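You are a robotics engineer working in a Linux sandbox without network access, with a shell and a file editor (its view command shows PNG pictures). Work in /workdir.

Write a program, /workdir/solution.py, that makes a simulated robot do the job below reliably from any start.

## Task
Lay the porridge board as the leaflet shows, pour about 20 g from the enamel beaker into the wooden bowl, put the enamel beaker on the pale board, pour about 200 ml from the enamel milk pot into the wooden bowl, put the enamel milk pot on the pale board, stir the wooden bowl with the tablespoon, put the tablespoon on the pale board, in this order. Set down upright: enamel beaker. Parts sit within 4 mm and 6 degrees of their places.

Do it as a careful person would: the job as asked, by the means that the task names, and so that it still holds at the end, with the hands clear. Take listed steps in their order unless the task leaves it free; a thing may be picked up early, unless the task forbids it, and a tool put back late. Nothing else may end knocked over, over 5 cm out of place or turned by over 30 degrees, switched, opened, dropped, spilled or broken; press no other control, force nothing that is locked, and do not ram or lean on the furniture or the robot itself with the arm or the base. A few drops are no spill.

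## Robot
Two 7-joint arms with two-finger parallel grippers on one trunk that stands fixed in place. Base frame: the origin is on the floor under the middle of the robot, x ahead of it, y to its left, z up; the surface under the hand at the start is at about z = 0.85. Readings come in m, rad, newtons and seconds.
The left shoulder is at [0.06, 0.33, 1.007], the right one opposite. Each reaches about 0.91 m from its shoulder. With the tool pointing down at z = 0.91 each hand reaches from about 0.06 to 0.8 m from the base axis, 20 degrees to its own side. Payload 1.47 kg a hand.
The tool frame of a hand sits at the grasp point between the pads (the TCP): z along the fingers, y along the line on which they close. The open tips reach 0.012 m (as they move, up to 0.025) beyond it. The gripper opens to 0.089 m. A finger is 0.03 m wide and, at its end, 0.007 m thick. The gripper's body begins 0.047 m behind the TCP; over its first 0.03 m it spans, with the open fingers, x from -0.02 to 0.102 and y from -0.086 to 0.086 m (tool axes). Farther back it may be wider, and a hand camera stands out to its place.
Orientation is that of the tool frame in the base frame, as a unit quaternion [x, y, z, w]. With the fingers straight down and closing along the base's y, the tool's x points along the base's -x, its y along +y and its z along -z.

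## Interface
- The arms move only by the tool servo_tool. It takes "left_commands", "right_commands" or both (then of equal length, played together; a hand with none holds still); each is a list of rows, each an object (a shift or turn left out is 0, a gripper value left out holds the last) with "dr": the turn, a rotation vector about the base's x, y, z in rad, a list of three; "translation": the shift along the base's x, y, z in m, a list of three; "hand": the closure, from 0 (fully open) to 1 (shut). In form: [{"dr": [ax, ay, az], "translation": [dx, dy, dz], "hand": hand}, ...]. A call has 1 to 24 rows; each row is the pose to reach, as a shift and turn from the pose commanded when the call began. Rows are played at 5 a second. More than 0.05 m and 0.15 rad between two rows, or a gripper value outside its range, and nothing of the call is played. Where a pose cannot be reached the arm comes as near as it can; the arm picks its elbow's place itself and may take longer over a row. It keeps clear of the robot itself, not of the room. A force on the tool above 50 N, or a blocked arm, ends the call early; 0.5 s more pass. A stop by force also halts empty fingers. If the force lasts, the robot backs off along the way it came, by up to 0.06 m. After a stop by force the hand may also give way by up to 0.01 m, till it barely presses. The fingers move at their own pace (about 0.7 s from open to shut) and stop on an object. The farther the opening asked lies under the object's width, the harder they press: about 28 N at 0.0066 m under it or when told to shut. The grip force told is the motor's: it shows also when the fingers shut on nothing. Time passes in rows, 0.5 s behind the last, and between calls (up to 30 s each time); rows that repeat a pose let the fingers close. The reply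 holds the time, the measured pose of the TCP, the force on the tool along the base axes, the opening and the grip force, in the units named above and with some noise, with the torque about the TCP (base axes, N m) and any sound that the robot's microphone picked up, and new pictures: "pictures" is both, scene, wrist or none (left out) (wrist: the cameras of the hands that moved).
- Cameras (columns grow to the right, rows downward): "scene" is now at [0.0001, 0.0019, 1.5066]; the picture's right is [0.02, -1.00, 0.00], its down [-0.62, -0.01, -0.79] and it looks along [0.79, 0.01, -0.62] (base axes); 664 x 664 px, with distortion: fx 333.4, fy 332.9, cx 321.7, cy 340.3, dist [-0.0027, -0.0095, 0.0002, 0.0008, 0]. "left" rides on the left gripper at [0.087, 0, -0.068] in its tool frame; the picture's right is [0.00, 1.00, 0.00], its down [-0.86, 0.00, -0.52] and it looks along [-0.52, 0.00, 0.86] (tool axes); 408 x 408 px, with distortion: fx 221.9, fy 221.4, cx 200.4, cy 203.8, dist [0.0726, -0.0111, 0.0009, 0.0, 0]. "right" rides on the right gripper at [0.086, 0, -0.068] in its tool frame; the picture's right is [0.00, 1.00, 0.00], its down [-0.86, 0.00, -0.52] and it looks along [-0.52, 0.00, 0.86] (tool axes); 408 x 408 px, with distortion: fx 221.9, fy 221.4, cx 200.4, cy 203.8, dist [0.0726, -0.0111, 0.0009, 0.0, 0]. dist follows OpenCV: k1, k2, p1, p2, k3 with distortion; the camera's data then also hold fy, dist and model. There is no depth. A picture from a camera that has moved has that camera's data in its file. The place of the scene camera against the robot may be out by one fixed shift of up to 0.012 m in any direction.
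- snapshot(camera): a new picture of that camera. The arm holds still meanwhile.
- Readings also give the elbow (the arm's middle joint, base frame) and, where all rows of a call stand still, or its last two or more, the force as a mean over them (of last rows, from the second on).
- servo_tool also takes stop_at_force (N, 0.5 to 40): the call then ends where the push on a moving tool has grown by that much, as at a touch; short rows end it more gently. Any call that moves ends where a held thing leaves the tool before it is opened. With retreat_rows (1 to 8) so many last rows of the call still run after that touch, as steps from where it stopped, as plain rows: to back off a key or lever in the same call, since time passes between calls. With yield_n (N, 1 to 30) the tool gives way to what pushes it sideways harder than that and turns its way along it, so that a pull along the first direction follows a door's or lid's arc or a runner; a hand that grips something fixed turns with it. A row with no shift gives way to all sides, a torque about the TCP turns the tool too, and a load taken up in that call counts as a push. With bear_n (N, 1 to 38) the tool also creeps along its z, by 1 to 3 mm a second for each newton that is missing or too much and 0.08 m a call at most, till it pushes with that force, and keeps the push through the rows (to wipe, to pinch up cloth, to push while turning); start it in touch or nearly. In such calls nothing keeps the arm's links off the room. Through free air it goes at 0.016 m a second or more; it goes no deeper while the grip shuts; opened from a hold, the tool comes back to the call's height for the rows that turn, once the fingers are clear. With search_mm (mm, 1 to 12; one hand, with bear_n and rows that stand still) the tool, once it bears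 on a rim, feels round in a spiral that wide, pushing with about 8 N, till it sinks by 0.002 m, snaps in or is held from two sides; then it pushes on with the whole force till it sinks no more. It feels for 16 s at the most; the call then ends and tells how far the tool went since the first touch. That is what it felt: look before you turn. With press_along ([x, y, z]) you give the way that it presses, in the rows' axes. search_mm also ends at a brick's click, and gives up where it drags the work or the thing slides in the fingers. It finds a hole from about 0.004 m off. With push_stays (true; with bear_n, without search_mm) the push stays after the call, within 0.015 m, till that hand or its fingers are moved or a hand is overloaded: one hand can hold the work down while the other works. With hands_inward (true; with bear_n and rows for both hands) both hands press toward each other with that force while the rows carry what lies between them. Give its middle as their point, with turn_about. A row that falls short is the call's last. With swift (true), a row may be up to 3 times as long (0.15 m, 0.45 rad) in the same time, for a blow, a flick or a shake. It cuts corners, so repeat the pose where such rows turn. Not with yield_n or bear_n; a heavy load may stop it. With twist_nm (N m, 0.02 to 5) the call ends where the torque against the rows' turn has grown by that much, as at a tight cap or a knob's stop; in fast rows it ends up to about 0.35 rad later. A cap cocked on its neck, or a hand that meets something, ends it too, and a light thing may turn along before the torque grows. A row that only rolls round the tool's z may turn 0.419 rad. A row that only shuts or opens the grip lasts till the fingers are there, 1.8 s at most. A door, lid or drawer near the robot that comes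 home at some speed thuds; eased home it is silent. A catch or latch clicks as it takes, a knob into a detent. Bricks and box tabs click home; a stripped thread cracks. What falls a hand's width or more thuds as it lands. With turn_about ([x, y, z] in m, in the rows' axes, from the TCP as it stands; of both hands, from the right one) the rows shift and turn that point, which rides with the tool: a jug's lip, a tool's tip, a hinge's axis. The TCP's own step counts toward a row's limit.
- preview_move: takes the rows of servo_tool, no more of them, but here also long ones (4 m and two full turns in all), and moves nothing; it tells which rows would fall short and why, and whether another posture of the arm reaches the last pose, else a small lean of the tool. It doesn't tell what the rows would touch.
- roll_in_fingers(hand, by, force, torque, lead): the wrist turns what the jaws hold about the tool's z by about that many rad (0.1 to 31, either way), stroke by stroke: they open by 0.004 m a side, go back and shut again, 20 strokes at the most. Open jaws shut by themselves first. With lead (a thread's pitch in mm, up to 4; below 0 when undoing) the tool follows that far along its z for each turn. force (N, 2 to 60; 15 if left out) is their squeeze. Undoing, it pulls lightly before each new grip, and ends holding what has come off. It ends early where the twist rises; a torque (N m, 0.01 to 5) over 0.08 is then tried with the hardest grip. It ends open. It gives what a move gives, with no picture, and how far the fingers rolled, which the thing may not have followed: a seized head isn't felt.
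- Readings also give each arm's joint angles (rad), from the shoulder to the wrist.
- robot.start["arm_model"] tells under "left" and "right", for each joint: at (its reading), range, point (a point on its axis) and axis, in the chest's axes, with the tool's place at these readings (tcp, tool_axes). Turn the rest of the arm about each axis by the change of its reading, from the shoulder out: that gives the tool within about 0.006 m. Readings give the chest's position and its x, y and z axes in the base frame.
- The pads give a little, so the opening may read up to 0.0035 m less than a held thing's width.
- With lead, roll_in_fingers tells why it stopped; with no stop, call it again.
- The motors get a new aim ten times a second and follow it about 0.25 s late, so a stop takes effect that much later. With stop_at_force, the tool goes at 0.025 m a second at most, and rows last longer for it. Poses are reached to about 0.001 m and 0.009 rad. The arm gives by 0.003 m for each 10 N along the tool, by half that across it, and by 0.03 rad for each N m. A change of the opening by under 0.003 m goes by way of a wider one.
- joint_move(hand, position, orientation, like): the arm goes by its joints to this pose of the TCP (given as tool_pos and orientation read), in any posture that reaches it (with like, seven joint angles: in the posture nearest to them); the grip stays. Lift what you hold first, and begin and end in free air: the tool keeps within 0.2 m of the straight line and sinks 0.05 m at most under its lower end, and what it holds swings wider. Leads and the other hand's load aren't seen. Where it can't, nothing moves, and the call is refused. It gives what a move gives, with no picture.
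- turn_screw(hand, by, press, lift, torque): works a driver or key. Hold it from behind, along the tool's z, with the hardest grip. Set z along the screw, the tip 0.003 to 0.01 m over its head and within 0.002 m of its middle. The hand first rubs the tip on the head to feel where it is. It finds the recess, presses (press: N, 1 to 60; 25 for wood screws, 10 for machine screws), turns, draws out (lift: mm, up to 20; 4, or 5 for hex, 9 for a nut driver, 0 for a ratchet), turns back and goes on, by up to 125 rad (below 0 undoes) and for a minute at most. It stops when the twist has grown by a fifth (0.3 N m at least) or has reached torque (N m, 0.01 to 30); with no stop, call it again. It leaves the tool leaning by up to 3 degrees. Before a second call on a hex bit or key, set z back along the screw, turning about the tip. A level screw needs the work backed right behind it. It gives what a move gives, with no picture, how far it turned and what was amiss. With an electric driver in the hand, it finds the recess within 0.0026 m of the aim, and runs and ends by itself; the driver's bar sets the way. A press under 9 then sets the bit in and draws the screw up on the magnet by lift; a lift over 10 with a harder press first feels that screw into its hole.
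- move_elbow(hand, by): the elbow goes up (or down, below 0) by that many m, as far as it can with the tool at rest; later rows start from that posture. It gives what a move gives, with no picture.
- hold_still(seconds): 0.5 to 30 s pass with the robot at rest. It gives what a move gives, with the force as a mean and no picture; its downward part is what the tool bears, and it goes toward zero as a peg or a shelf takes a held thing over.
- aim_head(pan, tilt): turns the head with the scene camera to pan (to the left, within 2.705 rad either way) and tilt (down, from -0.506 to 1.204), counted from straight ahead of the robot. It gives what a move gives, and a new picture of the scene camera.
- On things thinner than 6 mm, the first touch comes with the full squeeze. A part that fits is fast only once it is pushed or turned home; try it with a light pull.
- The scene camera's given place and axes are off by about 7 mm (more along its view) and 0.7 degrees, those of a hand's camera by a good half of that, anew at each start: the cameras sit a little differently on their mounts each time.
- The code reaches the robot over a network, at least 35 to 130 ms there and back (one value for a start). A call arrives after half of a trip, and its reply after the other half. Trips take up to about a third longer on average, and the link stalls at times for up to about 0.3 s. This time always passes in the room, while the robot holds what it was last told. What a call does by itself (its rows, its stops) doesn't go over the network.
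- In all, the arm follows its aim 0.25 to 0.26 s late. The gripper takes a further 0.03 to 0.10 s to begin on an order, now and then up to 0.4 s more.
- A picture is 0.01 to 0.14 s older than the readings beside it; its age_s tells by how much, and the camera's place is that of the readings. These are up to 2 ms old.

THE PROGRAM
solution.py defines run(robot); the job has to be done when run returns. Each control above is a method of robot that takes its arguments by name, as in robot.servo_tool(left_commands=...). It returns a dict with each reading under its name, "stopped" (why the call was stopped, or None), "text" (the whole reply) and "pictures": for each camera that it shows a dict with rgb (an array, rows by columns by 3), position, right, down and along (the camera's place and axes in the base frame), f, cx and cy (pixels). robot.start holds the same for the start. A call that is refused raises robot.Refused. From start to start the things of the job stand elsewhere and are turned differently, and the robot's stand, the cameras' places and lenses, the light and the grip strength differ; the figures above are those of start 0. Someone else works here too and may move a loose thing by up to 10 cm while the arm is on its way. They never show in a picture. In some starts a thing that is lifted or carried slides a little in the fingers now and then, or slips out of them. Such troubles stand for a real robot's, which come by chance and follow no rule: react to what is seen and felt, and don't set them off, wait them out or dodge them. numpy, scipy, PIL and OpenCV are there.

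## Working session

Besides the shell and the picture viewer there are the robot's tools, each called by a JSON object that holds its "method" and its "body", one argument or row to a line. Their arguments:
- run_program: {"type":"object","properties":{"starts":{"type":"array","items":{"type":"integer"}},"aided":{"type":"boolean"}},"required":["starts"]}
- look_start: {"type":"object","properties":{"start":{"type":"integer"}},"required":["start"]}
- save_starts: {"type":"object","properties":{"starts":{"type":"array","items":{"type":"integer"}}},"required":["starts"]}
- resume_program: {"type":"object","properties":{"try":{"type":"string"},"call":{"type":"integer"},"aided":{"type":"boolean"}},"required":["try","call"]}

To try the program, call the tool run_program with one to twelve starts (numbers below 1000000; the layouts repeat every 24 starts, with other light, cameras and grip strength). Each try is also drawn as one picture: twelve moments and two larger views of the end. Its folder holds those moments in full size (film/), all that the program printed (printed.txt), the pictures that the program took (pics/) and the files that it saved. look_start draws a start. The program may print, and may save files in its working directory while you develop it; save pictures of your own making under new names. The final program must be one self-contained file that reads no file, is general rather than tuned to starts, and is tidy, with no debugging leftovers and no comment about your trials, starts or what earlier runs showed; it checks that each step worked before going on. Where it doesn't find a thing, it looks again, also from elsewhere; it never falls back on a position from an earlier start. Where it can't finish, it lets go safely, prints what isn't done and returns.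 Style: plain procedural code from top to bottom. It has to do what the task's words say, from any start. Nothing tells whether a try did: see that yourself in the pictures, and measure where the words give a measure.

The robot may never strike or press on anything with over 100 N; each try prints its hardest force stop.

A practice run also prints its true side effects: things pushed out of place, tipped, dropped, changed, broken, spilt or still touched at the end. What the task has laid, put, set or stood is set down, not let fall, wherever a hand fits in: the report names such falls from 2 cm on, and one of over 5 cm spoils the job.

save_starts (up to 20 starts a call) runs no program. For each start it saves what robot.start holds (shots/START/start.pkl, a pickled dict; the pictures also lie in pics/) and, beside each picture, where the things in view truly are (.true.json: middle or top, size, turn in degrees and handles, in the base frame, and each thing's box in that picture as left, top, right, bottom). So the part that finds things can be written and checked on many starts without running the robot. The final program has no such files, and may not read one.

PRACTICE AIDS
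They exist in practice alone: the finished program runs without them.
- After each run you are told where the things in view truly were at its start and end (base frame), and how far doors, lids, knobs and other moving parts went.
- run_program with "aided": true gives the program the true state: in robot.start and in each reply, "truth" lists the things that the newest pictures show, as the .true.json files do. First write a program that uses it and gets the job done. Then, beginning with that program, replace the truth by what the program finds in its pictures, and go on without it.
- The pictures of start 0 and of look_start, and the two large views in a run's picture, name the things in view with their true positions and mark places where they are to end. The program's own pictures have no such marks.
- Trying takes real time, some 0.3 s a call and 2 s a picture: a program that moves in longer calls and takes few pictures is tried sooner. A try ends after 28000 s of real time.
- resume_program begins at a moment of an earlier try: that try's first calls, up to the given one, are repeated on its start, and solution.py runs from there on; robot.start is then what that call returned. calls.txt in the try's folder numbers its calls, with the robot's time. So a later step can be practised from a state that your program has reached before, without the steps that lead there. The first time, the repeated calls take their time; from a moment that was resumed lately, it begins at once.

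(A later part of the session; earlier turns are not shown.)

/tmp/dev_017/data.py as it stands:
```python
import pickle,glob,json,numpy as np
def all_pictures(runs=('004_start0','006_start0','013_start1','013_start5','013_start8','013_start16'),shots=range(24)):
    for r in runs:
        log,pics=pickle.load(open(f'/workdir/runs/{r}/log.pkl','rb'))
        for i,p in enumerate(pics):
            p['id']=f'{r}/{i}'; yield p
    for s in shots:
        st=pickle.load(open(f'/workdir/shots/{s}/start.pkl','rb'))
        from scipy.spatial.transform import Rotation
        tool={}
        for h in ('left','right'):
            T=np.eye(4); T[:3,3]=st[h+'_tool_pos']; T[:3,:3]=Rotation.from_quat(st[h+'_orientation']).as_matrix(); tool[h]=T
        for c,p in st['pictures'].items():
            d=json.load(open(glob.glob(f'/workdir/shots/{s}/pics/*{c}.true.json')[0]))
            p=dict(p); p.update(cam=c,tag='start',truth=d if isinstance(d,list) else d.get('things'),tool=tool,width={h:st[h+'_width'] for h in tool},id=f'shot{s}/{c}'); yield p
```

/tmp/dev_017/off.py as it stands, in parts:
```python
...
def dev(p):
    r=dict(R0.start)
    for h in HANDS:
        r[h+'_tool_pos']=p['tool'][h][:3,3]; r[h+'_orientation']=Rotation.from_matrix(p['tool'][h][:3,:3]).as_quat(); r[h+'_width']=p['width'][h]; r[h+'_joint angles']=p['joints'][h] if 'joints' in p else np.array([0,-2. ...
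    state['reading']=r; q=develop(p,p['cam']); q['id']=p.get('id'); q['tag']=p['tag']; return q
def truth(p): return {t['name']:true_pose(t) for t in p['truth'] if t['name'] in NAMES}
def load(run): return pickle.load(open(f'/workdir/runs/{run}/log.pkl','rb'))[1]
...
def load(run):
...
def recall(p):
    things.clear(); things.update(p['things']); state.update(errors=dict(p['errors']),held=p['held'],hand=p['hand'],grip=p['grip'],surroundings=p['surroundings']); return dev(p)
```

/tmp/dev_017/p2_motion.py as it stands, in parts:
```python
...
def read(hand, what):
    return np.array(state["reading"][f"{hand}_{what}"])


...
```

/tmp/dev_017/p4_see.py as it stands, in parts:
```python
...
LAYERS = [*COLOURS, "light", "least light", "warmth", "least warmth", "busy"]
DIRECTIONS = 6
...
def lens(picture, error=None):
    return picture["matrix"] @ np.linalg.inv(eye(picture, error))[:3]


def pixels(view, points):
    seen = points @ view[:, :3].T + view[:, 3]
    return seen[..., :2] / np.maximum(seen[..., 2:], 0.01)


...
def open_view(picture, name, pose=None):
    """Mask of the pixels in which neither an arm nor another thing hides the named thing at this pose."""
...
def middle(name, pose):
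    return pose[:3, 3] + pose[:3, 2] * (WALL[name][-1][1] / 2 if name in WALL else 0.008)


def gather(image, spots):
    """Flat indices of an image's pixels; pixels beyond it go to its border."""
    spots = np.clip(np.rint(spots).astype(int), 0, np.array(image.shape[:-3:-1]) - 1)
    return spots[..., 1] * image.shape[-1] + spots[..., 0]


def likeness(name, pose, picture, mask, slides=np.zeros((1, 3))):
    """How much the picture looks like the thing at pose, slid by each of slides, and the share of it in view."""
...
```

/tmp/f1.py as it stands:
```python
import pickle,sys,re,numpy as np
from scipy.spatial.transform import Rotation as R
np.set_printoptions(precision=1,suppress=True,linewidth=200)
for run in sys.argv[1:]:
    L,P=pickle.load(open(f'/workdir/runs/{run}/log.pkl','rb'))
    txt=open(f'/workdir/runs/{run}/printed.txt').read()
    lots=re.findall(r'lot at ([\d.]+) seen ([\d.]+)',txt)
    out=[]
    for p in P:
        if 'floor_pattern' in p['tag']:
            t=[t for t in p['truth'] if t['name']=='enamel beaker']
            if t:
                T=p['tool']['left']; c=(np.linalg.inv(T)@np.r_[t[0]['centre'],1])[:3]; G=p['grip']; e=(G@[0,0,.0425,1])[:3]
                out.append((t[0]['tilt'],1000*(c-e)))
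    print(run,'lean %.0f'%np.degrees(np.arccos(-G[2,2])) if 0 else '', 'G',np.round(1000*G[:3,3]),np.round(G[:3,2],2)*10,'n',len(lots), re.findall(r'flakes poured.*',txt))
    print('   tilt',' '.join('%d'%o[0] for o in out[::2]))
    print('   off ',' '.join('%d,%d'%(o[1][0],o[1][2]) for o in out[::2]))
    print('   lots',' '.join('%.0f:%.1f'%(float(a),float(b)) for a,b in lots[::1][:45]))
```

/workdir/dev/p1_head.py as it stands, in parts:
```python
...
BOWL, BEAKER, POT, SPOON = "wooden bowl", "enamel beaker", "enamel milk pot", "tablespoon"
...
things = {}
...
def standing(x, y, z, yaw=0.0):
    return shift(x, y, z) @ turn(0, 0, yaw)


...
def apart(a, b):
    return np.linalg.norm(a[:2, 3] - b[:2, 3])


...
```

```bash
cd /workdir && cat /tmp/v4.py; sed -n 1,72p runs/019_start63/printed.txt | grep -v "chose" | cut -c1-170; python /tmp/v4.py 019_start63 "[0,7,8,9,10,11,12,195]" 4 400
```

```text
import pickle,sys,cv2,numpy as np
run=sys.argv[1]; P=pickle.load(open(f'/workdir/runs/{run}/log.pkl','rb'))[1]
if len(sys.argv)==2:
    print([(i,p['tag'].split()[1][:6],p['cam'][0]) for i,p in enumerate(P)]); sys.exit()
idx=eval(sys.argv[2]); n=int(sys.argv[3]) if len(sys.argv)>3 else 4; S=int(sys.argv[4]) if len(sys.argv)>4 else 408
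ims=[]
for i in idx:
    im=cv2.imdecode(P[i]['rgb'],1)[...,::-1]
    if P[i]['cam']=='scene': im=im[130:480,130:480]
    im=cv2.resize(np.ascontiguousarray(im),(S,S),interpolation=cv2.INTER_AREA if S<400 else cv2.INTER_CUBIC); cv2.putText(im,f"{i} {P[i]['tag']}",(4,14),0,0.45,(0,255,255),1); ims.append(im)
ims+=[ims[0]*0]*(-len(ims)%n)
cv2.imwrite('/tmp/m0.png',np.vstack([np.hstack(ims[i:i+n]) for i in range(0,len(ims),n)]))
['stopped', 'text', 'taken', 'truth', 'pictures']
[4 7|16]    picture 0 scene 4 find_boards
[4 7|35]    rated porridge board 0.95 [0.4631 0.0847 0.858 ] -92 0
[4 7|35]    rated porridge board 0.95 [0.4631 0.0847 0.858 ] -92 0
[4 7|35]    rated porridge board 0.95 [0.4631 0.0847 0.858 ] -92 0
[4 7|36]    rated pale board 0.93 [0.7194 0.2945 0.858 ] 89 0
[4 7|37]    rated pale board 0.83 [0.7205 0.3404 0.858 ] 89 0
[4 7|37]    rated pale board 0.94 [0.7191 0.2869 0.858 ] 89 0
[6 23|55]    picture 1 left 6 look
[8 26|62]    picture 2 left 8 look
[10 29|67]    picture 3 left 10 look
[12 32|74]    picture 4 left 12 look
[14 35|80]    picture 5 left 14 look
[16 38|88]    picture 6 left 16 look
[20 46|101]    picture 7 right 20 look
[22 49|106]    picture 8 right 22 look
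[24 52|113]    picture 9 right 24 look
[26 55|120]    picture 10 right 26 look
[28 58|127]    picture 11 right 28 look
[30 60|133]    picture 12 right 30 look
[32 63|147] calibrated 0.94 [-0. -1.  1. -4. -5. -4.] [-2. -1.  4. -0.  6. -4.] [ -6.  -6.  -0.  -3.   5. -10.]
[32 63|150]    rated wooden bowl 0.88 [0.5129 0.3503 0.8815] 0 0
[32 63|151]    rated wooden bowl 0.52 [0.5444 0.4782 0.8815] 0 0
[32 63|151]    rated wooden bowl 0.41 [0.4351 0.0789 0.8975] 0 0
[32 63|153]    rated enamel milk pot 0.71 [ 0.4764 -0.1695  0.8992] -9 0
[32 63|154]    rated enamel milk pot 0.47 [0.5173 0.3809 0.8993] 69 0
[32 63|155]    rated enamel milk pot 0.43 [ 0.7636 -0.2178  0.8992] 0 0
[32 63|167]    rated enamel milk pot 0.64 [ 0.4765 -0.1695  0.8992] -9 0
[32 63|168]    rated enamel milk pot 0.64 [ 0.4765 -0.1695  0.8992] -9 0
[32 63|169]    rated enamel milk pot 0.49 [0.5167 0.3794 0.8992] 69 0
[32 63|178]    lean 1.5 0.88 0.83
[32 63|178]    rated raspberry jar 0.9 [0.7751 0.2453 0.887 ] -2 0
[32 63|181]    lying [0.7461 0.2307 0.8883] 0.25 [0.7469 0.2292 0.885 ] 0.23
[32 63|181]    rated raspberry jar 0.45 [0.7469 0.2292 0.885 ] 30 90
[32 63|187]    lying [0.7841 0.2358 0.8765] 0.22 [0.7825 0.2381 0.885 ] 0.22
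[32 63|187]    rated raspberry jar 0.43 [0.7825 0.2381 0.885 ] -102 90
[32 63|203]    rated hazelnut jar 0.84 [0.6803 0.1687 0.887 ] 0 0
[32 63|211]    lying [0.656  0.1475 0.8849] 0.26 [0.6559 0.1493 0.885 ] 0.31
[32 63|211]    rated hazelnut jar 0.49 [0.6559 0.1493 0.885 ] 36 90
[32 63|219]    lying [0.7177 0.1794 0.8865] 0.29 [0.7201 0.1791 0.885 ] 0.31
[32 63|219]    rated hazelnut jar 0.4 [0.7201 0.1791 0.885 ] -152 90
[32 63|225]    rated enamel beaker 0.82 [ 0.6522 -0.1563  0.8923] 0 0
[32 63|227]    rated enamel beaker 0.43 [0.807  0.1418 0.8923] 0 0
[32 63|230]    rated enamel beaker 0.27 [0.59   0.1451 0.8922] 0 0
[32 63|305]    rated tablespoon 0.66 [ 0.744  -0.0048  0.858 ] -92 0
[32 63|310]    rated tablespoon 0.63 [ 0.745  -0.0321  0.858 ] -92 0
[32 63|315]    rated tablespoon 0.64 [ 0.7461 -0.0743  0.858 ] 94 0
[32 63|330] calibrated 0.95 [-0. -1.  1. -4. -5. -4.] [-2. -1.  4. -0.  6. -4.] [ -6.  -6.  -0.  -2.   6. -10.]
[32 63|331]     porridge board [0.4667 0.0859 0.85  ] | err mm [ 0.7 -0.1 -0. ] yaw -91/-91 tilt 0.0/0
[32 63|331]     pale board [0.7199 0.2955 0.85  ] | err mm [1.9 0.5 0.5] yaw 89/-91 tilt 0.0/0
[32 63|331]     wooden bowl [0.5129 0.3503 0.85  ] | err mm [ 0.9  1.3 -0.5] yaw -0/-105 tilt 0.0/0
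[32 63|331]     enamel milk pot [ 0.4765 -0.1695  0.85  ] | err mm [ 1.2  0.4 -0. ] yaw -9/-10 tilt 0.0/0
[32 63|331]     raspberry jar [0.7751 0.2453 0.861 ] | err mm [1.1 0.3 0. ] yaw -2/-129 tilt 0.0/0
[32 63|331]     hazelnut jar [0.6803 0.1687 0.861 ] | err mm [1.3 0.7 0. ] yaw 0/-74 tilt 0.0/0
[32 63|331]     enamel beaker [ 0.6522 -0.1563  0.85  ] | err mm [ 1.2 -0.3 -0.5] yaw 0/21 tilt 0.0/0
[32 63|331]     tablespoon [ 0.744  -0.0048  0.85  ] | err mm [122.  281.2   0.5] yaw -92/-2 tilt 0.0/0
[32 63|331] STEP lay the wooden bowl on the porridge board
[33 63|361]    picture 13 scene 33 keep_track
```

View /tmp/m0.png

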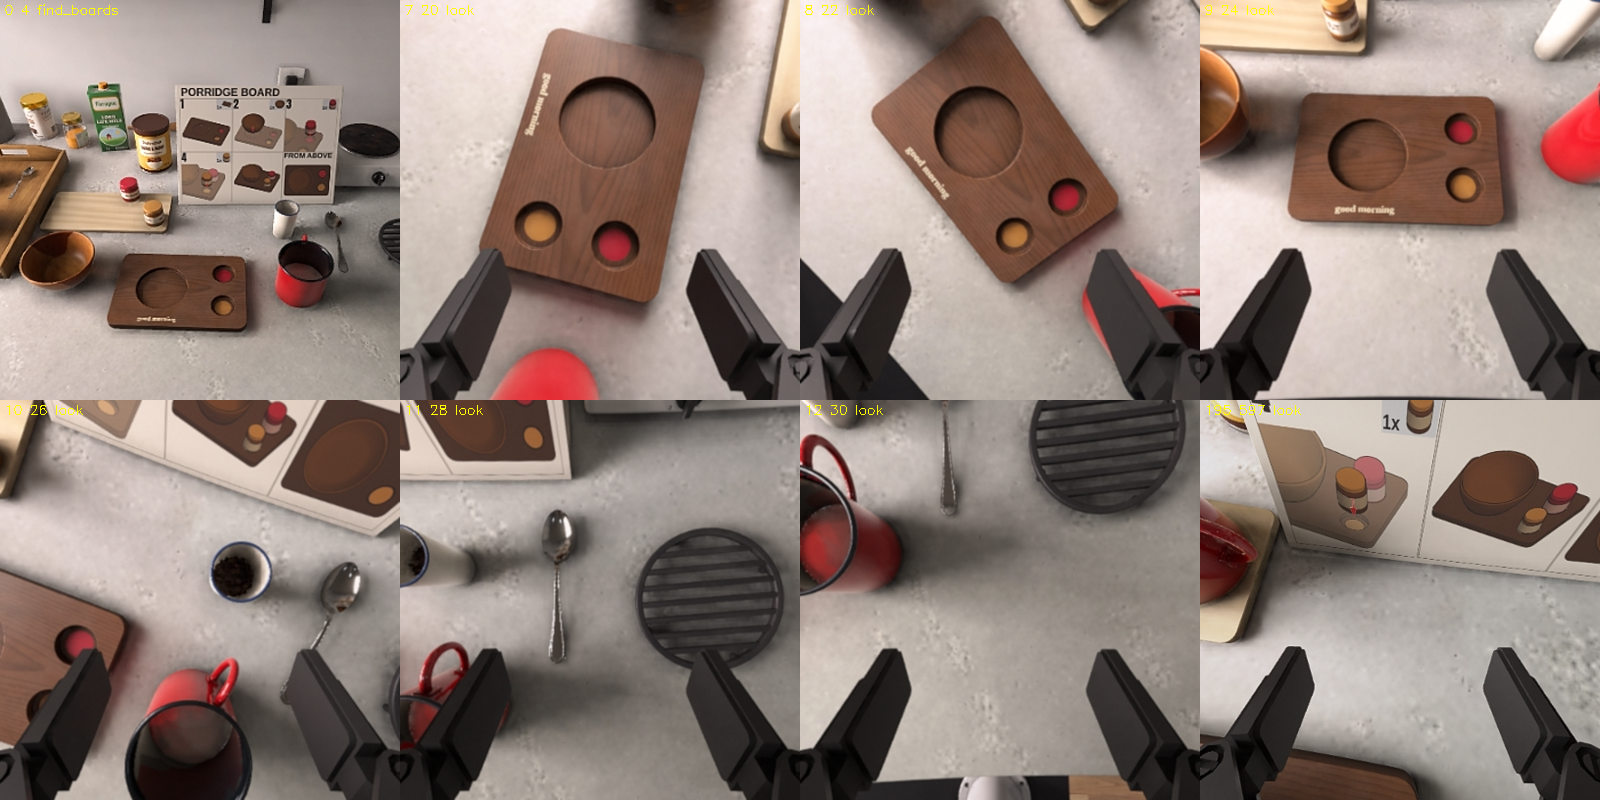

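```bash
cd /workdir && awk -F'[][ ]' '$2>=283 && $2<=350' runs/019_start57/printed.txt | grep -v "picture\|there?\|rated" | cut -c1-170 | head -70; python /tmp/f1.py $(ls runs | grep ^019) 2>&1 | cut -c1-330
```

```text
[285 1212|2719] hold enamel beaker best -3.0 0.0050 0.68 still 0.47
[285 1212|2719]    width 0.0501 | err mm [ 0.8  2.1 -4. ] yaw -15/13 tilt 78.5/84
[285 1212|2719]    lot at 99.3 seen 0.93 [106.4424   9.2337   0.8175] [0.5889 2.4235 0.207 ] grip 0.0276
[285 1212|2719] recover the enamel beaker has slid too far in the fingers
[287 1216|2751] hold enamel beaker best 0.0 0.0013 0.67 still 0.67
[287 1216|2751]    width 0.0501 | err mm [-0.7 -2.9 -2.3] yaw -15/64 tilt 0.5/6
[288 1216|2760] chose left enamel beaker cost 1.24 room 0.043 arm 0.165 margin 0.50 jerk 0.11 reach 0.446 own 0.31 of 30
[290 1220|2775] hold enamel beaker best 0.0 0.0013 0.71 still 0.71
[290 1220|2775]    width 0.0501 | err mm [-1.8 -3.2 -2. ] yaw -30/49 tilt 0.5/5
[294 1226|2792]    stopped: servo_tool stopped in row 8 (left hand): the force on the tool changed by as much as was asked; the commanded pose now lies on the row's line,
[294 1226|2792] move ended left stopped in row 8 (left hand): the force on the tool changed by as much as was asked; the commanded pose now lies on the row's line, as far
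[294 1226|2792] lowered enamel beaker -0.0014 [-0.0009  0.    ] True
[296 1230|2801] chose left None cost 1.83 room 0.070 arm 0.252 margin 0.68 jerk 0.08 reach 0.400 own 0.32 of 36
[300 1234|2820] chose left enamel beaker cost 1.85 room 0.027 arm 0.099 margin 0.41 jerk 0.37 reach 0.560 own 0.21 of 16
[300 1234|2821] chose left None cost 0.54 room 0.109 arm 0.116 margin 0.27 jerk 0.10 reach 0.205 own 0.20 of 29
[302 1241|2827] chose left None cost 0.73 room 0.104 arm 0.120 margin 0.20 jerk 0.10 reach 0.215 own 0.27 of 27
[304 1243|2831] chose left None cost 1.97 room 0.094 arm 0.110 margin 0.17 jerk 0.13 reach 0.261 own 0.17 of 13
[306 1247|2836] located enamel beaker | err mm [ 1.   0.4 -0.5] yaw -30/49 tilt 0.0/0
[306 1247|2845] chose left enamel beaker cost 2.30 room 0.022 arm 0.111 margin 0.19 jerk 0.29 reach 0.509 own 0.19 of 12
[312 1262|2862] grasped enamel beaker 0.0524 [0.0013 0.0007 0.0009] | err mm [ 1.   0.4 -0.5] yaw -30/49 tilt 0.0/0
[315 1263|2868] hold enamel beaker best 0.0 0.0000 0.95 still 0.95
[315 1263|2868]    width 0.0524 | err mm [1.5 1.6 0.6] yaw -30/49 tilt 0.2/0
[316 1263|2875] chose left enamel beaker cost 1.20 room 0.022 arm 0.143 margin 0.36 jerk 0.24 reach 0.509 own 0.25 of 14
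[318 1269|2898] hold enamel beaker best 12.0 0.0013 0.57 still 0.44
[318 1269|2898]    width 0.0535 | err mm [ 0.6  3.1 17.5] yaw -15/69 tilt 11.9/3
[319 1269|2905] chose left enamel beaker cost 1.29 room 0.017 arm 0.137 margin 0.69 jerk 0.24 reach 0.509 own 0.22 of 18
[321 1272|2916] hold enamel beaker best -12.0 0.0075 0.63 still 0.40
[321 1272|2916]    width 0.0535 | err mm [-1.6 -1.  26.1] yaw -16/69 tilt 11.7/13
[322 1272|2924] chose left enamel beaker cost 0.89 room 0.023 arm 0.129 margin 0.65 jerk 0.24 reach 0.509 own 0.25 of 21
[324 1275|2934] hold enamel beaker best 12.0 0.0000 0.48 still 0.27
[324 1275|2934]    width 0.0535 | err mm [ 1.3  5.1 25. ] yaw -15/69 tilt 12.1/2
[325 1275|2940] chose left enamel beaker cost 1.34 room 0.017 arm 0.136 margin 0.68 jerk 0.24 reach 0.508 own 0.23 of 18
[327 1279|2949] hold enamel beaker best -10.5 0.0013 0.65 still 0.45
[327 1279|2949]    width 0.0535 | err mm [-1.8 -1.3 27.3] yaw -15/70 tilt 10.9/14
[328 1279|2954] recover the enamel beaker cannot be used as it is held
[329 1279|2956] hold enamel beaker best 0.0 0.0000 0.68 still 0.68
[329 1279|2956]    width 0.0535 | err mm [-1.8 -1.3 27.3] yaw -15/70 tilt 10.9/14
[330 1279|2963] chose left enamel beaker cost 1.37 room 0.045 arm 0.133 margin 0.42 jerk 0.19 reach 0.504 own 0.35 of 20
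[332 1284|2973] hold enamel beaker best -3.0 0.0000 0.33 still 0.33
[332 1284|2973]    width 0.0535 | err mm [ 0.4  3.4 26.6] yaw -0/84 tilt 0.3/4
[336 1291|2998]    stopped: servo_tool stopped in row 11 (left hand): the force on the tool changed by as much as was asked; the commanded pose now lies on the row's line
[336 1291|2998] move ended left stopped in row 11 (left hand): the force on the tool changed by as much as was asked; the commanded pose now lies on the row's line, as fa
[336 1291|2998] lowered enamel beaker -0.0078 [-0.0001  0.    ] True
[338 1294|3005] chose left None cost 1.84 room 0.063 arm 0.231 margin 0.55 jerk 0.10 reach 0.327 own 0.39 of 36
[342 1298|3027] chose left enamel beaker cost 1.78 room 0.027 arm 0.092 margin 0.40 jerk 0.33 reach 0.560 own 0.21 of 12
[342 1298|3028] chose left None cost 0.60 room 0.109 arm 0.210 margin 0.43 jerk 0.08 reach 0.252 own 0.20 of 29
[344 1305|3036] chose left None cost 0.58 room 0.096 arm 0.193 margin 0.25 jerk 0.11 reach 0.215 own 0.26 of 29
[346 1308|3042] chose left None cost 1.97 room 0.096 arm 0.106 margin 0.18 jerk 0.14 reach 0.261 own 0.16 of 13
[348 1311|3049] located enamel beaker | err mm [ 0.4  0.4 -0.5] yaw 0/87 tilt 0.0/0
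[348 1311|3057] chose left enamel beaker cost 2.26 room 0.022 arm 0.110 margin 0.19 jerk 0.27 reach 0.509 own 0.18 of 16
Traceback (most recent call last):
  File "/tmp/f1.py", line 15, in <module>
    print(run,'lean %.0f'%np.degrees(np.arccos(-G[2,2])) if 0 else '', 'G',np.round(1000*G[:3,3]),np.round(G[:3,2],2)*10,'n',len(lots), re.findall(r'flakes poured.*',txt))
                                                                                         ^
NameError: name 'G' is not defined
```

```bash
cd /workdir && grep "picture" runs/019_start57/printed.txt | awk -F'[][ ]' '$2>=283 && $2<=340' | cut -c1-80 | awk '{print $1,$4,$5,$7}' | tr '\n' ';'; cat /tmp/f2.py; cat /tmp/f1.py
```

```text
[285 101 left check_hold;[287 102 left check_hold;[288 103 scene keep_track;[290 104 left check_hold;[291 105 scene keep_track;[299 106 scene keep_track;[300 107 scene keep_track;[302 108 left look;[304 109 left look;[306 110 left look;[308 111 left grasp;[313 112 left note_looks;[315 113 left check_hold;[316 114 scene keep_track;[318 115 left check_hold;[319 116 scene keep_track;[321 117 left check_hold;[322 118 scene keep_track;[324 119 left check_hold;[325 120 scene keep_track;[327 121 left check_hold;[328 122 scene keep_track;[329 123 left check_hold;[330 124 scene keep_track;[332 125 left check_hold;[333 126 scene keep_track;import pickle,sys,re,numpy as np
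np.set_printoptions(precision=1,suppress=True,linewidth=200)
for run in sys.argv[1:]:
    L,P=pickle.load(open(f'/workdir/runs/{run}/log.pkl','rb'))
    out=[]; last=None
    gf=[(n,r.get('left_grip_force'),r.get('left_width')) for n,c,r in L]
    for p in P:
        if p['held']=='enamel beaker' and p['cam']==p['hand']:
            t=[t for t in p['truth'] if t['name']=='enamel beaker']
            if t:
                T=p['tool'][p['hand']]; c=(np.linalg.inv(T)@np.r_[t[0]['centre'],1])[:3]*1000
                tool_tilt=np.degrees(np.arctan2(np.hypot(T[0,2],T[1,2]),-T[2,2]))*np.sign(T[2,0])
                rel=t[0]['tilt']+tool_tilt
                cur=np.array([c[0],c[2],rel])
                if last is None or np.abs(cur-last).max()>1.8: out.append('%d@%ds(%.0f,%.0f,%.0f°,w%.1f)'%(p['call'],p['time'],*cur,1000*p['width'][p['hand']])); last=cur
                n=p['call']
    print(run[4:],'F=%.0f'%np.median([g for k,g,w in gf if g and g>5 and 0.046<w<0.056]),' '.join(out[:22]),'end',n)
import pickle,sys,re,numpy as np
from scipy.spatial.transform import Rotation as R
np.set_printoptions(precision=1,suppress=True,linewidth=200)
for run in sys.argv[1:]:
    L,P=pickle.load(open(f'/workdir/runs/{run}/log.pkl','rb'))
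    txt=open(f'/workdir/runs/{run}/printed.txt').read()
    lots=re.findall(r'lot at ([\d.]+) seen ([\d.]+)',txt)
    out=[]
    for p in P:
        if 'floor_pattern' in p['tag']:
            t=[t for t in p['truth'] if t['name']=='enamel beaker']
            if t:
                T=p['tool']['left']; c=(np.linalg.inv(T)@np.r_[t[0]['centre'],1])[:3]; G=p['grip']; e=(G@[0,0,.0425,1])[:3]
                out.append((t[0]['tilt'],1000*(c-e)))
    print(run,'lean %.0f'%np.degrees(np.arccos(-G[2,2])) if 0 else '', 'G',np.round(1000*G[:3,3]),np.round(G[:3,2],2)*10,'n',len(lots), re.findall(r'flakes poured.*',txt))
    print('   tilt',' '.join('%d'%o[0] for o in out[::2]))
    print('   off ',' '.join('%d,%d'%(o[1][0],o[1][2]) for o in out[::2]))
    print('   lots',' '.join('%.0f:%.1f'%(float(a),float(b)) for a,b in lots[::1][:45]))
```

```bash
cd /workdir && python /tmp/f2.py $(ls runs | grep ^019) | cut -c1-620; python /tmp/v4.py 019_start57 "[111,112,113,115,117,119,121,125]" 4 400
```

```text
start25 F=27 199@361s(3,5,56°,w52.5) 234@1112s(2,6,53°,w51.9) 317@1722s(3,7,51°,w51.9) end 378
start29 F=26 212@394s(2,7,66°,w52.9) 247@1142s(2,9,62°,w52.2) 292@1200s(4,10,59°,w51.9) 333@1403s(9,9,57°,w51.3) 381@2081s(11,10,54°,w51.3) 394@2216s(16,9,52°,w51.0) 407@2438s(19,8,52°,w50.3) end 431
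start34 F=24 156@301s(1,6,56°,w52.8) 191@1053s(2,7,53°,w52.1) 215@1085s(4,9,51°,w52.1) 248@1133s(10,9,45°,w51.7) 329@2040s(9,9,43°,w51.7) 392@2951s(10,9,51°,w51.7) end 395
start40 F=26 171@313s(3,6,56°,w52.1) 176@321s(5,5,58°,w51.7) 179@324s(6,5,60°,w51.7) 182@329s(5,5,58°,w51.7) 212@1070s(5,6,56°,w51.7) 224@1086s(8,6,55°,w51.5) 320@1315s(12,5,53°,w50.7) end 358
start41 F=24 168@345s(3,6,67°,w51.4) 203@1093s(3,7,65°,w51.7) 218@1113s(5,7,62°,w51.7) 254@1163s(9,7,60°,w51.1) 261@1203s(17,6,58°,w50.4) end 286
start44 F=27 167@323s(2,6,66°,w52.7) 202@1074s(2,8,62°,w52.7) 214@1089s(6,9,58°,w52.5) 286@1195s(8,10,58°,w51.5) 293@1235s(12,10,54°,w51.1) 297@1271s(18,9,53°,w50.5) end 328
start46 F=27 160@317s(3,8,66°,w52.1) 195@1068s(3,8,64°,w51.6) 210@1088s(6,10,61°,w51.6) 329@2104s(7,9,59°,w51.6) 353@2312s(14,8,56°,w51.1) 387@2858s(12,11,62°,w50.8) end 387
start50 F=27 188@351s(2,6,66°,w52.1) 226@1102s(1,7,64°,w52.1) 259@1144s(8,7,60°,w51.1) 274@1252s(11,7,58°,w50.7) end 344
start51 F=26 173@314s(3,6,66°,w52.8) 208@1063s(3,6,62°,w52.4) 229@1090s(6,8,59°,w51.6) 279@1219s(8,9,56°,w51.5) 371@2314s(9,9,61°,w51.5) end 374
start55 F=28 174@333s(2,7,66°,w52.8) 209@1082s(1,8,62°,w52.8) 332@1691s(2,7,60°,w52.8) 371@2272s(2,8,58°,w52.8) 395@2598s(2,8,63°,w52.8) end 398
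start57 F=25 198@362s(3,7,66°,w52.8) 233@1112s(7,9,60°,w51.5) 248@1131s(10,9,57°,w51.1) 254@1140s(14,9,57°,w50.6) 257@1144s(17,9,56°,w50.4) 285@1211s(23,8,56°,w50.1) 313@1262s(3,9,66°,w52.4) 318@1268s(-12,16,69°,w53.5) 355@1325s(3,9,66°,w52.8) 420@1766s(2,10,64°,w52.8) 456@2255s(3,10,62°,w52.8) 468@2389s(7,11,64°,w51.7) 471@2395s(7,11,69°,w51.7) end 471
start63 F=28 164@310s(1,6,66°,w52.8) 199@1063s(2,7,63°,w52.8) 292@1452s(2,8,60°,w52.8) 341@2076s(1,8,58°,w52.8) 401@2775s(2,8,56°,w52.8) 429@3050s(2,8,69°,w52.8) end 432
```

View /tmp/m0.png

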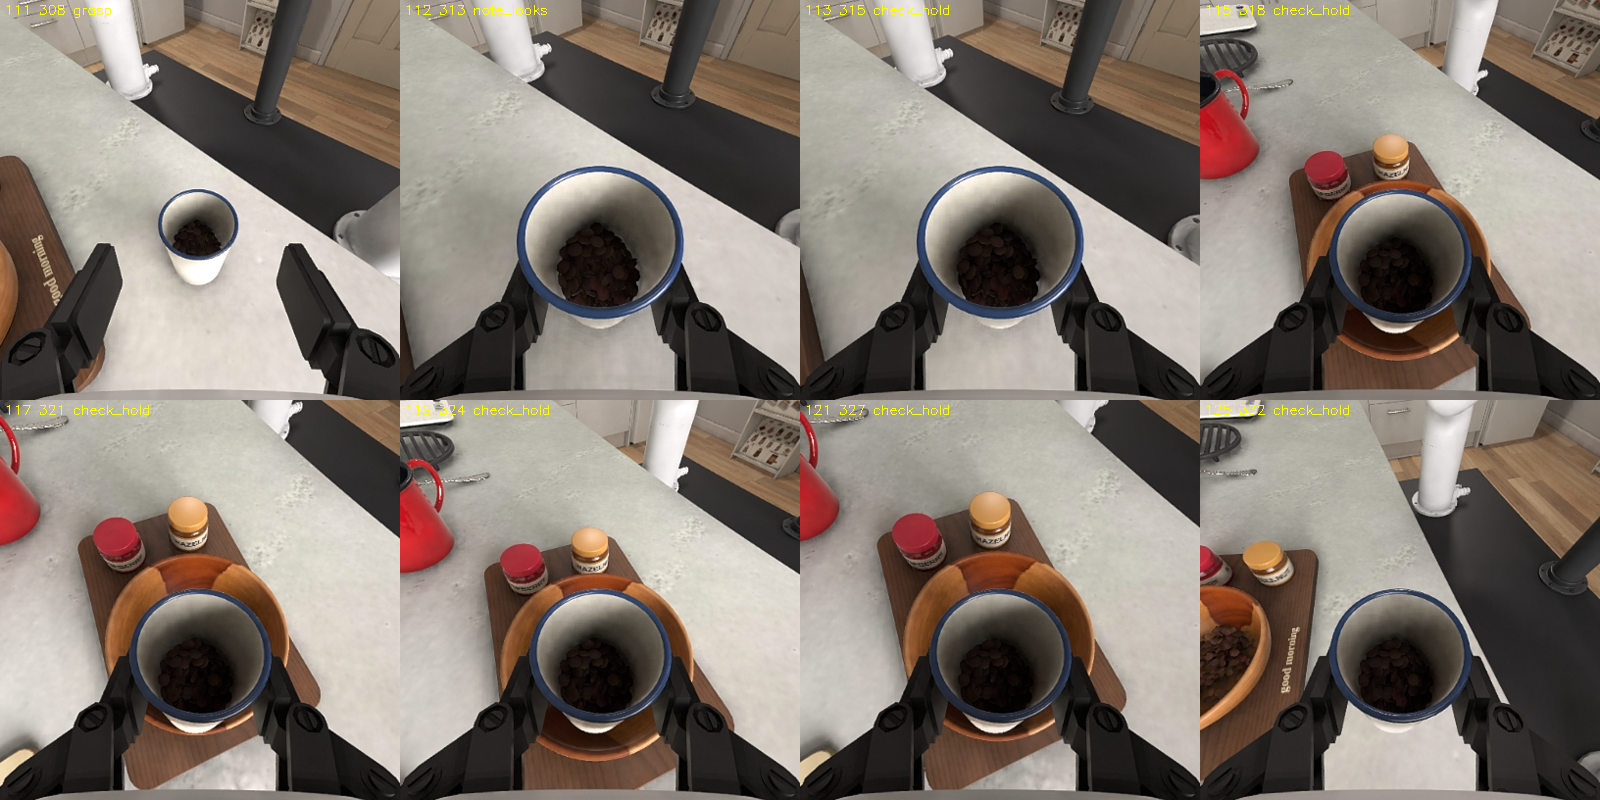

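```bash
cd /workdir && for r in $(ls runs | grep -E "^01[5-9]"); do echo -n "${r}: "; awk '/STEP/{exit} /rated tablespoon/{printf "%s(%s,%s) ", $5,$7,$8} / tablespoon \[/{if($3=="tablespoon") print $0}' runs/$r/printed.txt | sed -E 's/\[[0-9]+ [0-9]+\|[0-9]+\] +tablespoon \[[^]]*\]//' | cut -c1-200; done 2>&1 | head -70
```

```text
015_start13: 0.8(0.5772,-0.3001) 0.7(0.8224,-0.5377) 0.67(0.8217,-0.5334)  | err mm [ 0.2 -0.1  0.5] yaw -179/-179 tilt 0.0/0
015_start16: 0.75(0.6854,-0.2338) 0.65(0.6879,-0.2144) 0.62(0.7345,-0.0074)  | err mm [ -3.6 -23.8   0.5] yaw 81/81 tilt 0.0/0
015_start2: 0.85(0.5067,-0.4109) 0.63(0.7312,-0.1825) 0.64(0.7295,-0.1582)  | err mm [-0.3  3.1  0.5] yaw 15/17 tilt 0.0/0
015_start21: 0.76(0.5713,-0.2028) 0.54(0.7385,-0.1897) 0.49(0.7229,-0.1479)  | err mm [-0.7  2.2  0.5] yaw -13/-13 tilt 0.0/0
015_start5: 0.66(0.5876,-0.3691) 0.55(0.7901,-0.4475) 0.56(0.5389,-0.0044)  | err mm [-5.4 -4.1  0.5] yaw -7/168 tilt 0.0/0
015_start8: 0.64(0.7306,-0.0182) 0.72(0.4863,-0.3611) 0.58(0.7338,-0.2506)  | err mm [-19.7  -3.1   0.5] yaw 18/16 tilt 0.0/0
015_start9: 0.78(0.5771,-0.3746) 0.65(0.5707,-0.3768) 0.57(0.0075,0.874)  | err mm [ 1.1 -3.6  0.5] yaw 9/9 tilt 0.0/0
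016_start0: 0.66(0.7487,-0.2616) 0.64(0.7501,-0.2522) 0.58(0.749,-0.2371)  | err mm [154.7 118.4   0.5] yaw 91/179 tilt 0.0/0
016_start10: 0.75(0.5223,-0.2865) 0.62(0.0153,0.858) 0.64(0.0305,0.858)  | err mm [-0.7 -1.5  0.5] yaw -174/-173 tilt 0.0/0
016_start21: 0.76(0.5711,-0.2027) 0.58(0.1153,0.874) 0.54(0.0493,0.858)  | err mm [-0.9  2.3  0.5] yaw -13/-13 tilt 0.0/0
016_start3: 016_start5: 0.71(0.5919,-0.3669) 0.64(0.5912,-0.3682) 0.56(0.5388,-0.0142)  | err mm [-1.1 -1.9  0.5] yaw 167/168 tilt 0.0/0
016_start7: 0.82(0.4265,-0.3286) 0.63(0.8177,-0.5242) 0.66(0.8239,-0.49)  | err mm [-1.5 -0.6  0.5] yaw 28/28 tilt 0.0/0
016_start9: 0.78(0.5761,-0.3697) 0.78(0.5761,-0.3697) 0.65(0.57,-0.3739)  | err mm [0.1 1.3 0.5] yaw 7/9 tilt 0.0/0
017_start11: 0.82(0.4758,-0.337) 0.7(0.4693,-0.3331) 0.62(0.7505,-0.0121)  | err mm [-0.2  0.   0.5] yaw 169/170 tilt 0.0/0
017_start12: 0.83(0.5159,-0.3406) 0.62(0.7243,-0.247) 0.64(0.5183,-0.3433)  | err mm [0.9 0.4 0.5] yaw -17/-17 tilt 0.0/0
017_start13: 0.79(0.5776,-0.2995) 0.7(0.8183,-0.5434) 0.61(0.8181,-0.5248)  | err mm [0.6 0.5 0.5] yaw -179/-179 tilt 0.0/0
017_start14: 0.65(0.7306,-0.0674) 0.66(0.7307,-0.0821) 0.64(0.7307,-0.0085)  | err mm [142.7 242.9   0.5] yaw 93/6 tilt 0.0/0
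017_start15: 0.77(0.622,-0.2859) 0.64(0.0007,0.858) 0.62(0.7437,-0.0165)  | err mm [-0.   0.1  0.5] yaw -2/-2 tilt 0.0/0
017_start2: 0.84(0.5065,-0.4109) 0.64(0.7304,-0.1567) 0.64(0.7307,-0.1945)  | err mm [-0.5  3.1  0.5] yaw 15/17 tilt 0.0/0
017_start3: 0.81(0.5637,-0.3751) 0.81(0.5638,-0.3749) 0.66(0.5689,-0.3735)  | err mm [-0.3  0.9  0.5] yaw 4/4 tilt 0.0/0
017_start4: 0.7(0.6061,-0.3139) 0.63(0.0321,0.858) 0.58(0.0549,0.858)  | err mm [-6.9 -1.9  0.5] yaw -12/-9 tilt 0.0/0
017_start6: 0.65(0.7317,-0.2538) 0.64(0.7329,-0.2457) 0.57(0.735,-0.2491) 0.8(0.5006,-0.3055) 0.81(0.5008,-0.3056) 0.8(0.4944,-0.3037)  | err mm [-1.2 -4.6  0.5] yaw -10/-9 tilt 0.0/0
017_start7: 0.64(0.8178,-0.5305) 0.69(0.8207,-0.4843) 0.81(0.4266,-0.3286)  | err mm [-1.4 -0.6  0.5] yaw 27/28 tilt 0.0/0
017_start8: 0.73(0.4874,-0.3609) 0.63(0.7297,-0.0079) 0.62(0.4874,-0.3612)  | err mm [-18.6  -2.9   0.5] yaw 18/16 tilt 0.0/0
017_start9: 0.78(0.5767,-0.3697) 0.67(0.5657,-0.3752) 0.53(0.7994,-0.3864)  | err mm [0.7 1.3 0.5] yaw 7/9 tilt 0.0/0
018_start24: 0.81(0.594,-0.3792) 0.63(0.7497,-0.2111) 0.61(0.746,-0.2497)  | err mm [0.  0.8 0.5] yaw 179/179 tilt 0.0/0
018_start25: 0.79(0.6248,-0.368) 0.65(0.6132,-0.3702) 0.6(0.7317,-0.208)  | err mm [-0.2  0.   0.5] yaw 2/2 tilt 0.0/0
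018_start29: 0.77(0.5919,-0.3644) 0.64(0.5883,-0.3666) 0.57(0.7926,-0.4465)  | err mm [-1.1  0.6  0.5] yaw 168/168 tilt 0.0/0
018_start34: 0.8(0.5228,-0.2852) 0.65(0.7305,-0.0192) 0.63(0.0327,0.858)  | err mm [-0.2 -0.2  0.5] yaw -173/-173 tilt 0.0/0
018_start40: 0.66(0.6893,-0.2106) 0.61(0.7325,-0.0605) 0.74(0.686,-0.2332)  | err mm [ -3.  -23.2   0.5] yaw 83/81 tilt 0.0/0
018_start41: 0.75(0.5691,-0.371) 0.65(0.7281,-0.0646) 0.62(0.7278,-0.0244)  | err mm [1.1 1.  0.5] yaw 5/5 tilt 0.0/0
018_start42: 0.79(0.5846,-0.3572) 0.6(0.734,-0.2356) 0.54(0.734,-0.2473)  | err mm [-0.4 -1.2  0.5] yaw -175/-175 tilt 0.0/0
018_start43: 0.85(0.5328,-0.3618) 0.67(0.731,-0.1009) 0.66(0.7315,-0.1235)  | err mm [-0.2  0.2  0.5] yaw 2/2 tilt 0.0/0
018_start44: 0.67(0.7314,-0.1057) 0.66(0.7313,-0.1217) 0.63(0.7302,-0.0159)  | err mm [181.4 219.3   0.5] yaw -93/-9 tilt 0.0/0
018_start45: 0.76(0.5712,-0.2038) 0.56(0.7426,-0.0729) 0.54(0.7433,-0.1688)  | err mm [-0.8  1.2  0.5] yaw -14/-13 tilt 0.0/0
018_start46: 0.79(0.5496,-0.3772) 0.62(0.7344,-0.1843) 0.62(0.7303,-0.1556)  | err mm [-4.4  0.8  0.5] yaw -7/-6 tilt 0.0/0
018_start47: 0.8(0.5622,-0.4142) 0.65(0.7243,-0.1459) 0.61(0.7226,-0.1299)  | err mm [-1.8 -1.2  0.5] yaw 168/165 tilt 0.0/0
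019_start25: 0.79(0.6252,-0.3668) 0.65(0.6108,-0.3704) 0.54(0.7305,-0.1711)  | err mm [0.2 1.2 0.5] yaw 0/2 tilt 0.0/0
019_start29: 0.75(0.5928,-0.3637) 0.65(0.5874,-0.3658) 0.58(0.8099,-0.4152)  | err mm [-0.2  1.3  0.5] yaw 169/168 tilt 0.0/0
019_start34: 0.8(0.5229,-0.2851) 0.62(0.024,0.858) 0.64(0.0317,0.858)  | err mm [-0.1 -0.1  0.5] yaw -173/-173 tilt 0.0/0
019_start40: 0.66(0.6884,-0.21) 0.62(0.7325,-0.0764) 0.52(0.6675,-0.2938)  | err mm [-0.6  0.   0.5] yaw -105/81 tilt 0.0/0
019_start41: 0.76(0.5685,-0.3714) 0.65(0.5646,-0.3743) 0.65(0.7279,-0.0643)  | err mm [0.5 0.6 0.5] yaw 5/5 tilt 0.0/0
019_start44: 0.78(0.5498,-0.3249) 0.68(0.7313,-0.0999) 0.66(0.7313,-0.1253)  | err mm [-0.2  0.1  0.5] yaw -9/-9 tilt 0.0/0
019_start46: 0.79(0.5496,-0.377) 0.62(0.7305,-0.1754) 0.6(0.7297,-0.1556)  | err mm [-4.4  1.   0.5] yaw -7/-6 tilt 0.0/0
019_start50: 0.84(0.5067,-0.4136) 0.67(0.7294,-0.1903) 0.65(0.7296,-0.1758)  | err mm [-0.3  0.4  0.5] yaw 16/17 tilt 0.0/0
019_start51: 0.81(0.565,-0.3758) 0.65(0.5612,-0.3781) 0.6(0.0221,0.874)  | err mm [1.  0.2 0.5] yaw 4/4 tilt 0.0/0
019_start55: 0.78(0.4292,-0.3309) 0.65(0.5355,0.858) 0.66(0.5344,0.858)  | err mm [ 1.2 -2.9  0.5] yaw 29/28 tilt 0.0/0
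019_start57: 0.75(0.5689,-0.3707) 0.66(0.4125,0.858) 0.64(0.5694,-0.3671)  | err mm [-7.1  0.3  0.5] yaw 7/9 tilt 0.0/0
019_start63: 0.66(0.744,-0.0048) 0.63(0.745,-0.0321) 0.64(0.7461,-0.0743)  | err mm [122.  281.2   0.5] yaw -92/-2 tilt 0.0/0
```

```bash
cd /workdir && cat > /tmp/s1.py <<'E'
import sys,os,re
exec(open('/workdir/dev/off.py').read())
debug=lambda *a:None
def run_on(pose,pic,mask):
    view=lens(pic)@pose; out=[]
    for end in (-1,1):
        pts=np.c_[end*np.linspace(0.115,0.17,8),np.zeros(8),np.full(8,0.004)]
        sp=pixels(view,pts); d=sp[-1]-sp[0]
        k=int(np.rint(np.arctan2(d[0],-d[1])/np.pi*DIRECTIONS))%DIRECTIONS
        vals=[]
        for y in (-0.01,-0.005,0,0.005,0.01):
            idx=gather(mask,pixels(view,pts+(0,y,0)))
            vals.append(pic['layers'][len(LAYERS)+k].ravel()[idx]/255*mask.ravel()[idx])
        out.append(np.max(vals,0).mean())
    return max(out)
for run in sys.argv[1:]:
    P=load(run); txt=open(f'/workdir/runs/{run}/printed.txt').read().split('STEP')[0]
    recall(P[13]); T={}
    for p in P[:14]: T.update(truth(p))
    things.pop(SPOON,None)
    pics=[dev(p) for p in P[:13]]; masks=[open_view(p,SPOON) for p in pics]
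    cands=[('T',T[SPOON])] if SPOON in T else []
    for m in re.finditer(r'rated tablespoon ([\d.]+) \[([^]]*)\] (-?\d+)',txt):
        x,y,z=map(float,m.group(2).split()); pose=standing(x,y,z-0.008,np.radians(int(m.group(3))))
        if SPOON not in T or apart(pose,T[SPOON])>0.05: cands.append(('f%.2f,%.2f'%(x,y),pose))
    s=run
    for tag,pose in cands:
        r=[]
        for p,m in zip(pics,masks):
            if (lens(p)@np.append(middle(SPOON,pose),1))[2]>0.03:
                sc,sh=likeness(SPOON,pose,p,m)
                if sh[0]>0.6: r.append('%s%.2f/%.2f'%(p['camera'][0],sc[0],run_on(pose,p,m)))
        s+='\n    '+tag+' '+' '.join(r)
    print(s); del P
E
python /tmp/s1.py 019_start63 018_start44 017_start14 019_start40 017_start7 017_start13 019_start57 019_start55 019_start51 019_start29 017_start4 017_start8
```

```text
019_start63
    T s0.73/0.08 r0.68/0.09 r0.86/0.30
    f0.74,-0.00 s0.81/0.35 l0.62/0.40 r0.57/0.33
    f0.74,-0.03 s0.83/0.54 l0.55/0.49 r0.56/0.53
    f0.75,-0.07 s0.76/0.88 l0.59/0.50 r0.62/0.96
018_start44
    T s0.73/0.24 r0.89/0.24 r0.75/0.23
    f0.73,-0.11 s0.84/0.99 l0.70/1.00 l0.52/0.99 r0.72/1.00 r0.58/0.97 r0.51/0.44
    f0.73,-0.12 s0.77/0.89 l0.69/0.61 l0.52/0.47 r0.71/0.83 r0.63/0.97
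    f0.73,-0.02 s0.71/1.00 l0.71/1.00 l0.61/0.73 r0.53/0.13 r0.74/1.00 r0.64/0.94
017_start14
    T s0.76/0.28 r0.62/0.15 r0.82/0.41 r0.65/0.07
    f0.73,-0.07 s0.87/0.99 l0.72/1.00 l0.56/0.96 r0.70/1.00 r0.59/0.97
    f0.73,-0.08 s0.82/1.00 l0.71/0.60 l0.60/0.35 r0.73/0.62 r0.60/0.97
    f0.73,-0.01 s0.80/0.94 l0.45/0.22 l0.67/0.66 l0.59/0.34 r0.53/0.32 r0.72/0.65 r0.58/0.46
019_start40
    T s0.57/0.57 r0.90/0.17 r0.82/0.52
    f0.73,-0.08 s0.72/0.99 l0.60/0.07 l0.57/0.01 r0.65/0.15 r0.59/0.88
    f0.67,-0.29 s0.63/1.00 r0.48/0.99 r0.46/1.00
017_start7
    T s0.79/0.14 r0.77/0.20 r0.92/0.17
    f0.82,-0.53 s0.76/1.00 r0.47/0.21
    f0.82,-0.48 s0.80/0.97 r0.59/0.42
017_start13
    T s0.76/0.19 r0.86/0.25 r0.79/0.22
    f0.82,-0.54 s0.75/1.00
    f0.82,-0.52 s0.73/1.00 r0.41/0.26
019_start57
    T s0.78/0.13 r0.42/0.08 r0.88/0.09 r0.72/0.08
    f0.62,0.41 s0.63/0.51 l0.71/0.67
019_start55
    T s0.70/0.29 r0.70/0.14 r0.85/0.17
    f0.49,0.54 s0.73/1.00
    f0.49,0.53 s0.71/1.00 l0.58/0.74
019_start51
    T s0.83/0.09 r0.89/0.10 r0.85/0.07
    f0.46,0.02 s0.67/0.33 l0.54/0.26 l0.60/0.42 l0.64/0.46 r0.59/0.40 r0.57/0.61 r0.65/0.55
019_start29
    T s0.67/0.20 r0.86/0.21 r0.75/0.20
    f0.81,-0.42 s0.67/1.00 r0.49/0.80
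017_start4
    T s0.67/0.29 r0.58/0.27 r0.80/0.22 r0.54/0.07
    f0.73,0.03 s0.67/0.61 l0.70/0.25 l0.66/0.78 r0.65/0.25 r0.61/0.92
    f0.73,0.05 s0.66/0.26 l0.63/0.12 l0.58/0.06 r0.45/0.00 r0.63/0.14 r0.57/0.38
017_start8
    T s0.70/0.12 r0.87/0.10 r0.78/0.09
    f0.73,-0.01 s0.71/0.40 l0.70/0.29 l0.61/0.85 r0.56/0.07 r0.71/0.29 r0.60/0.94
```

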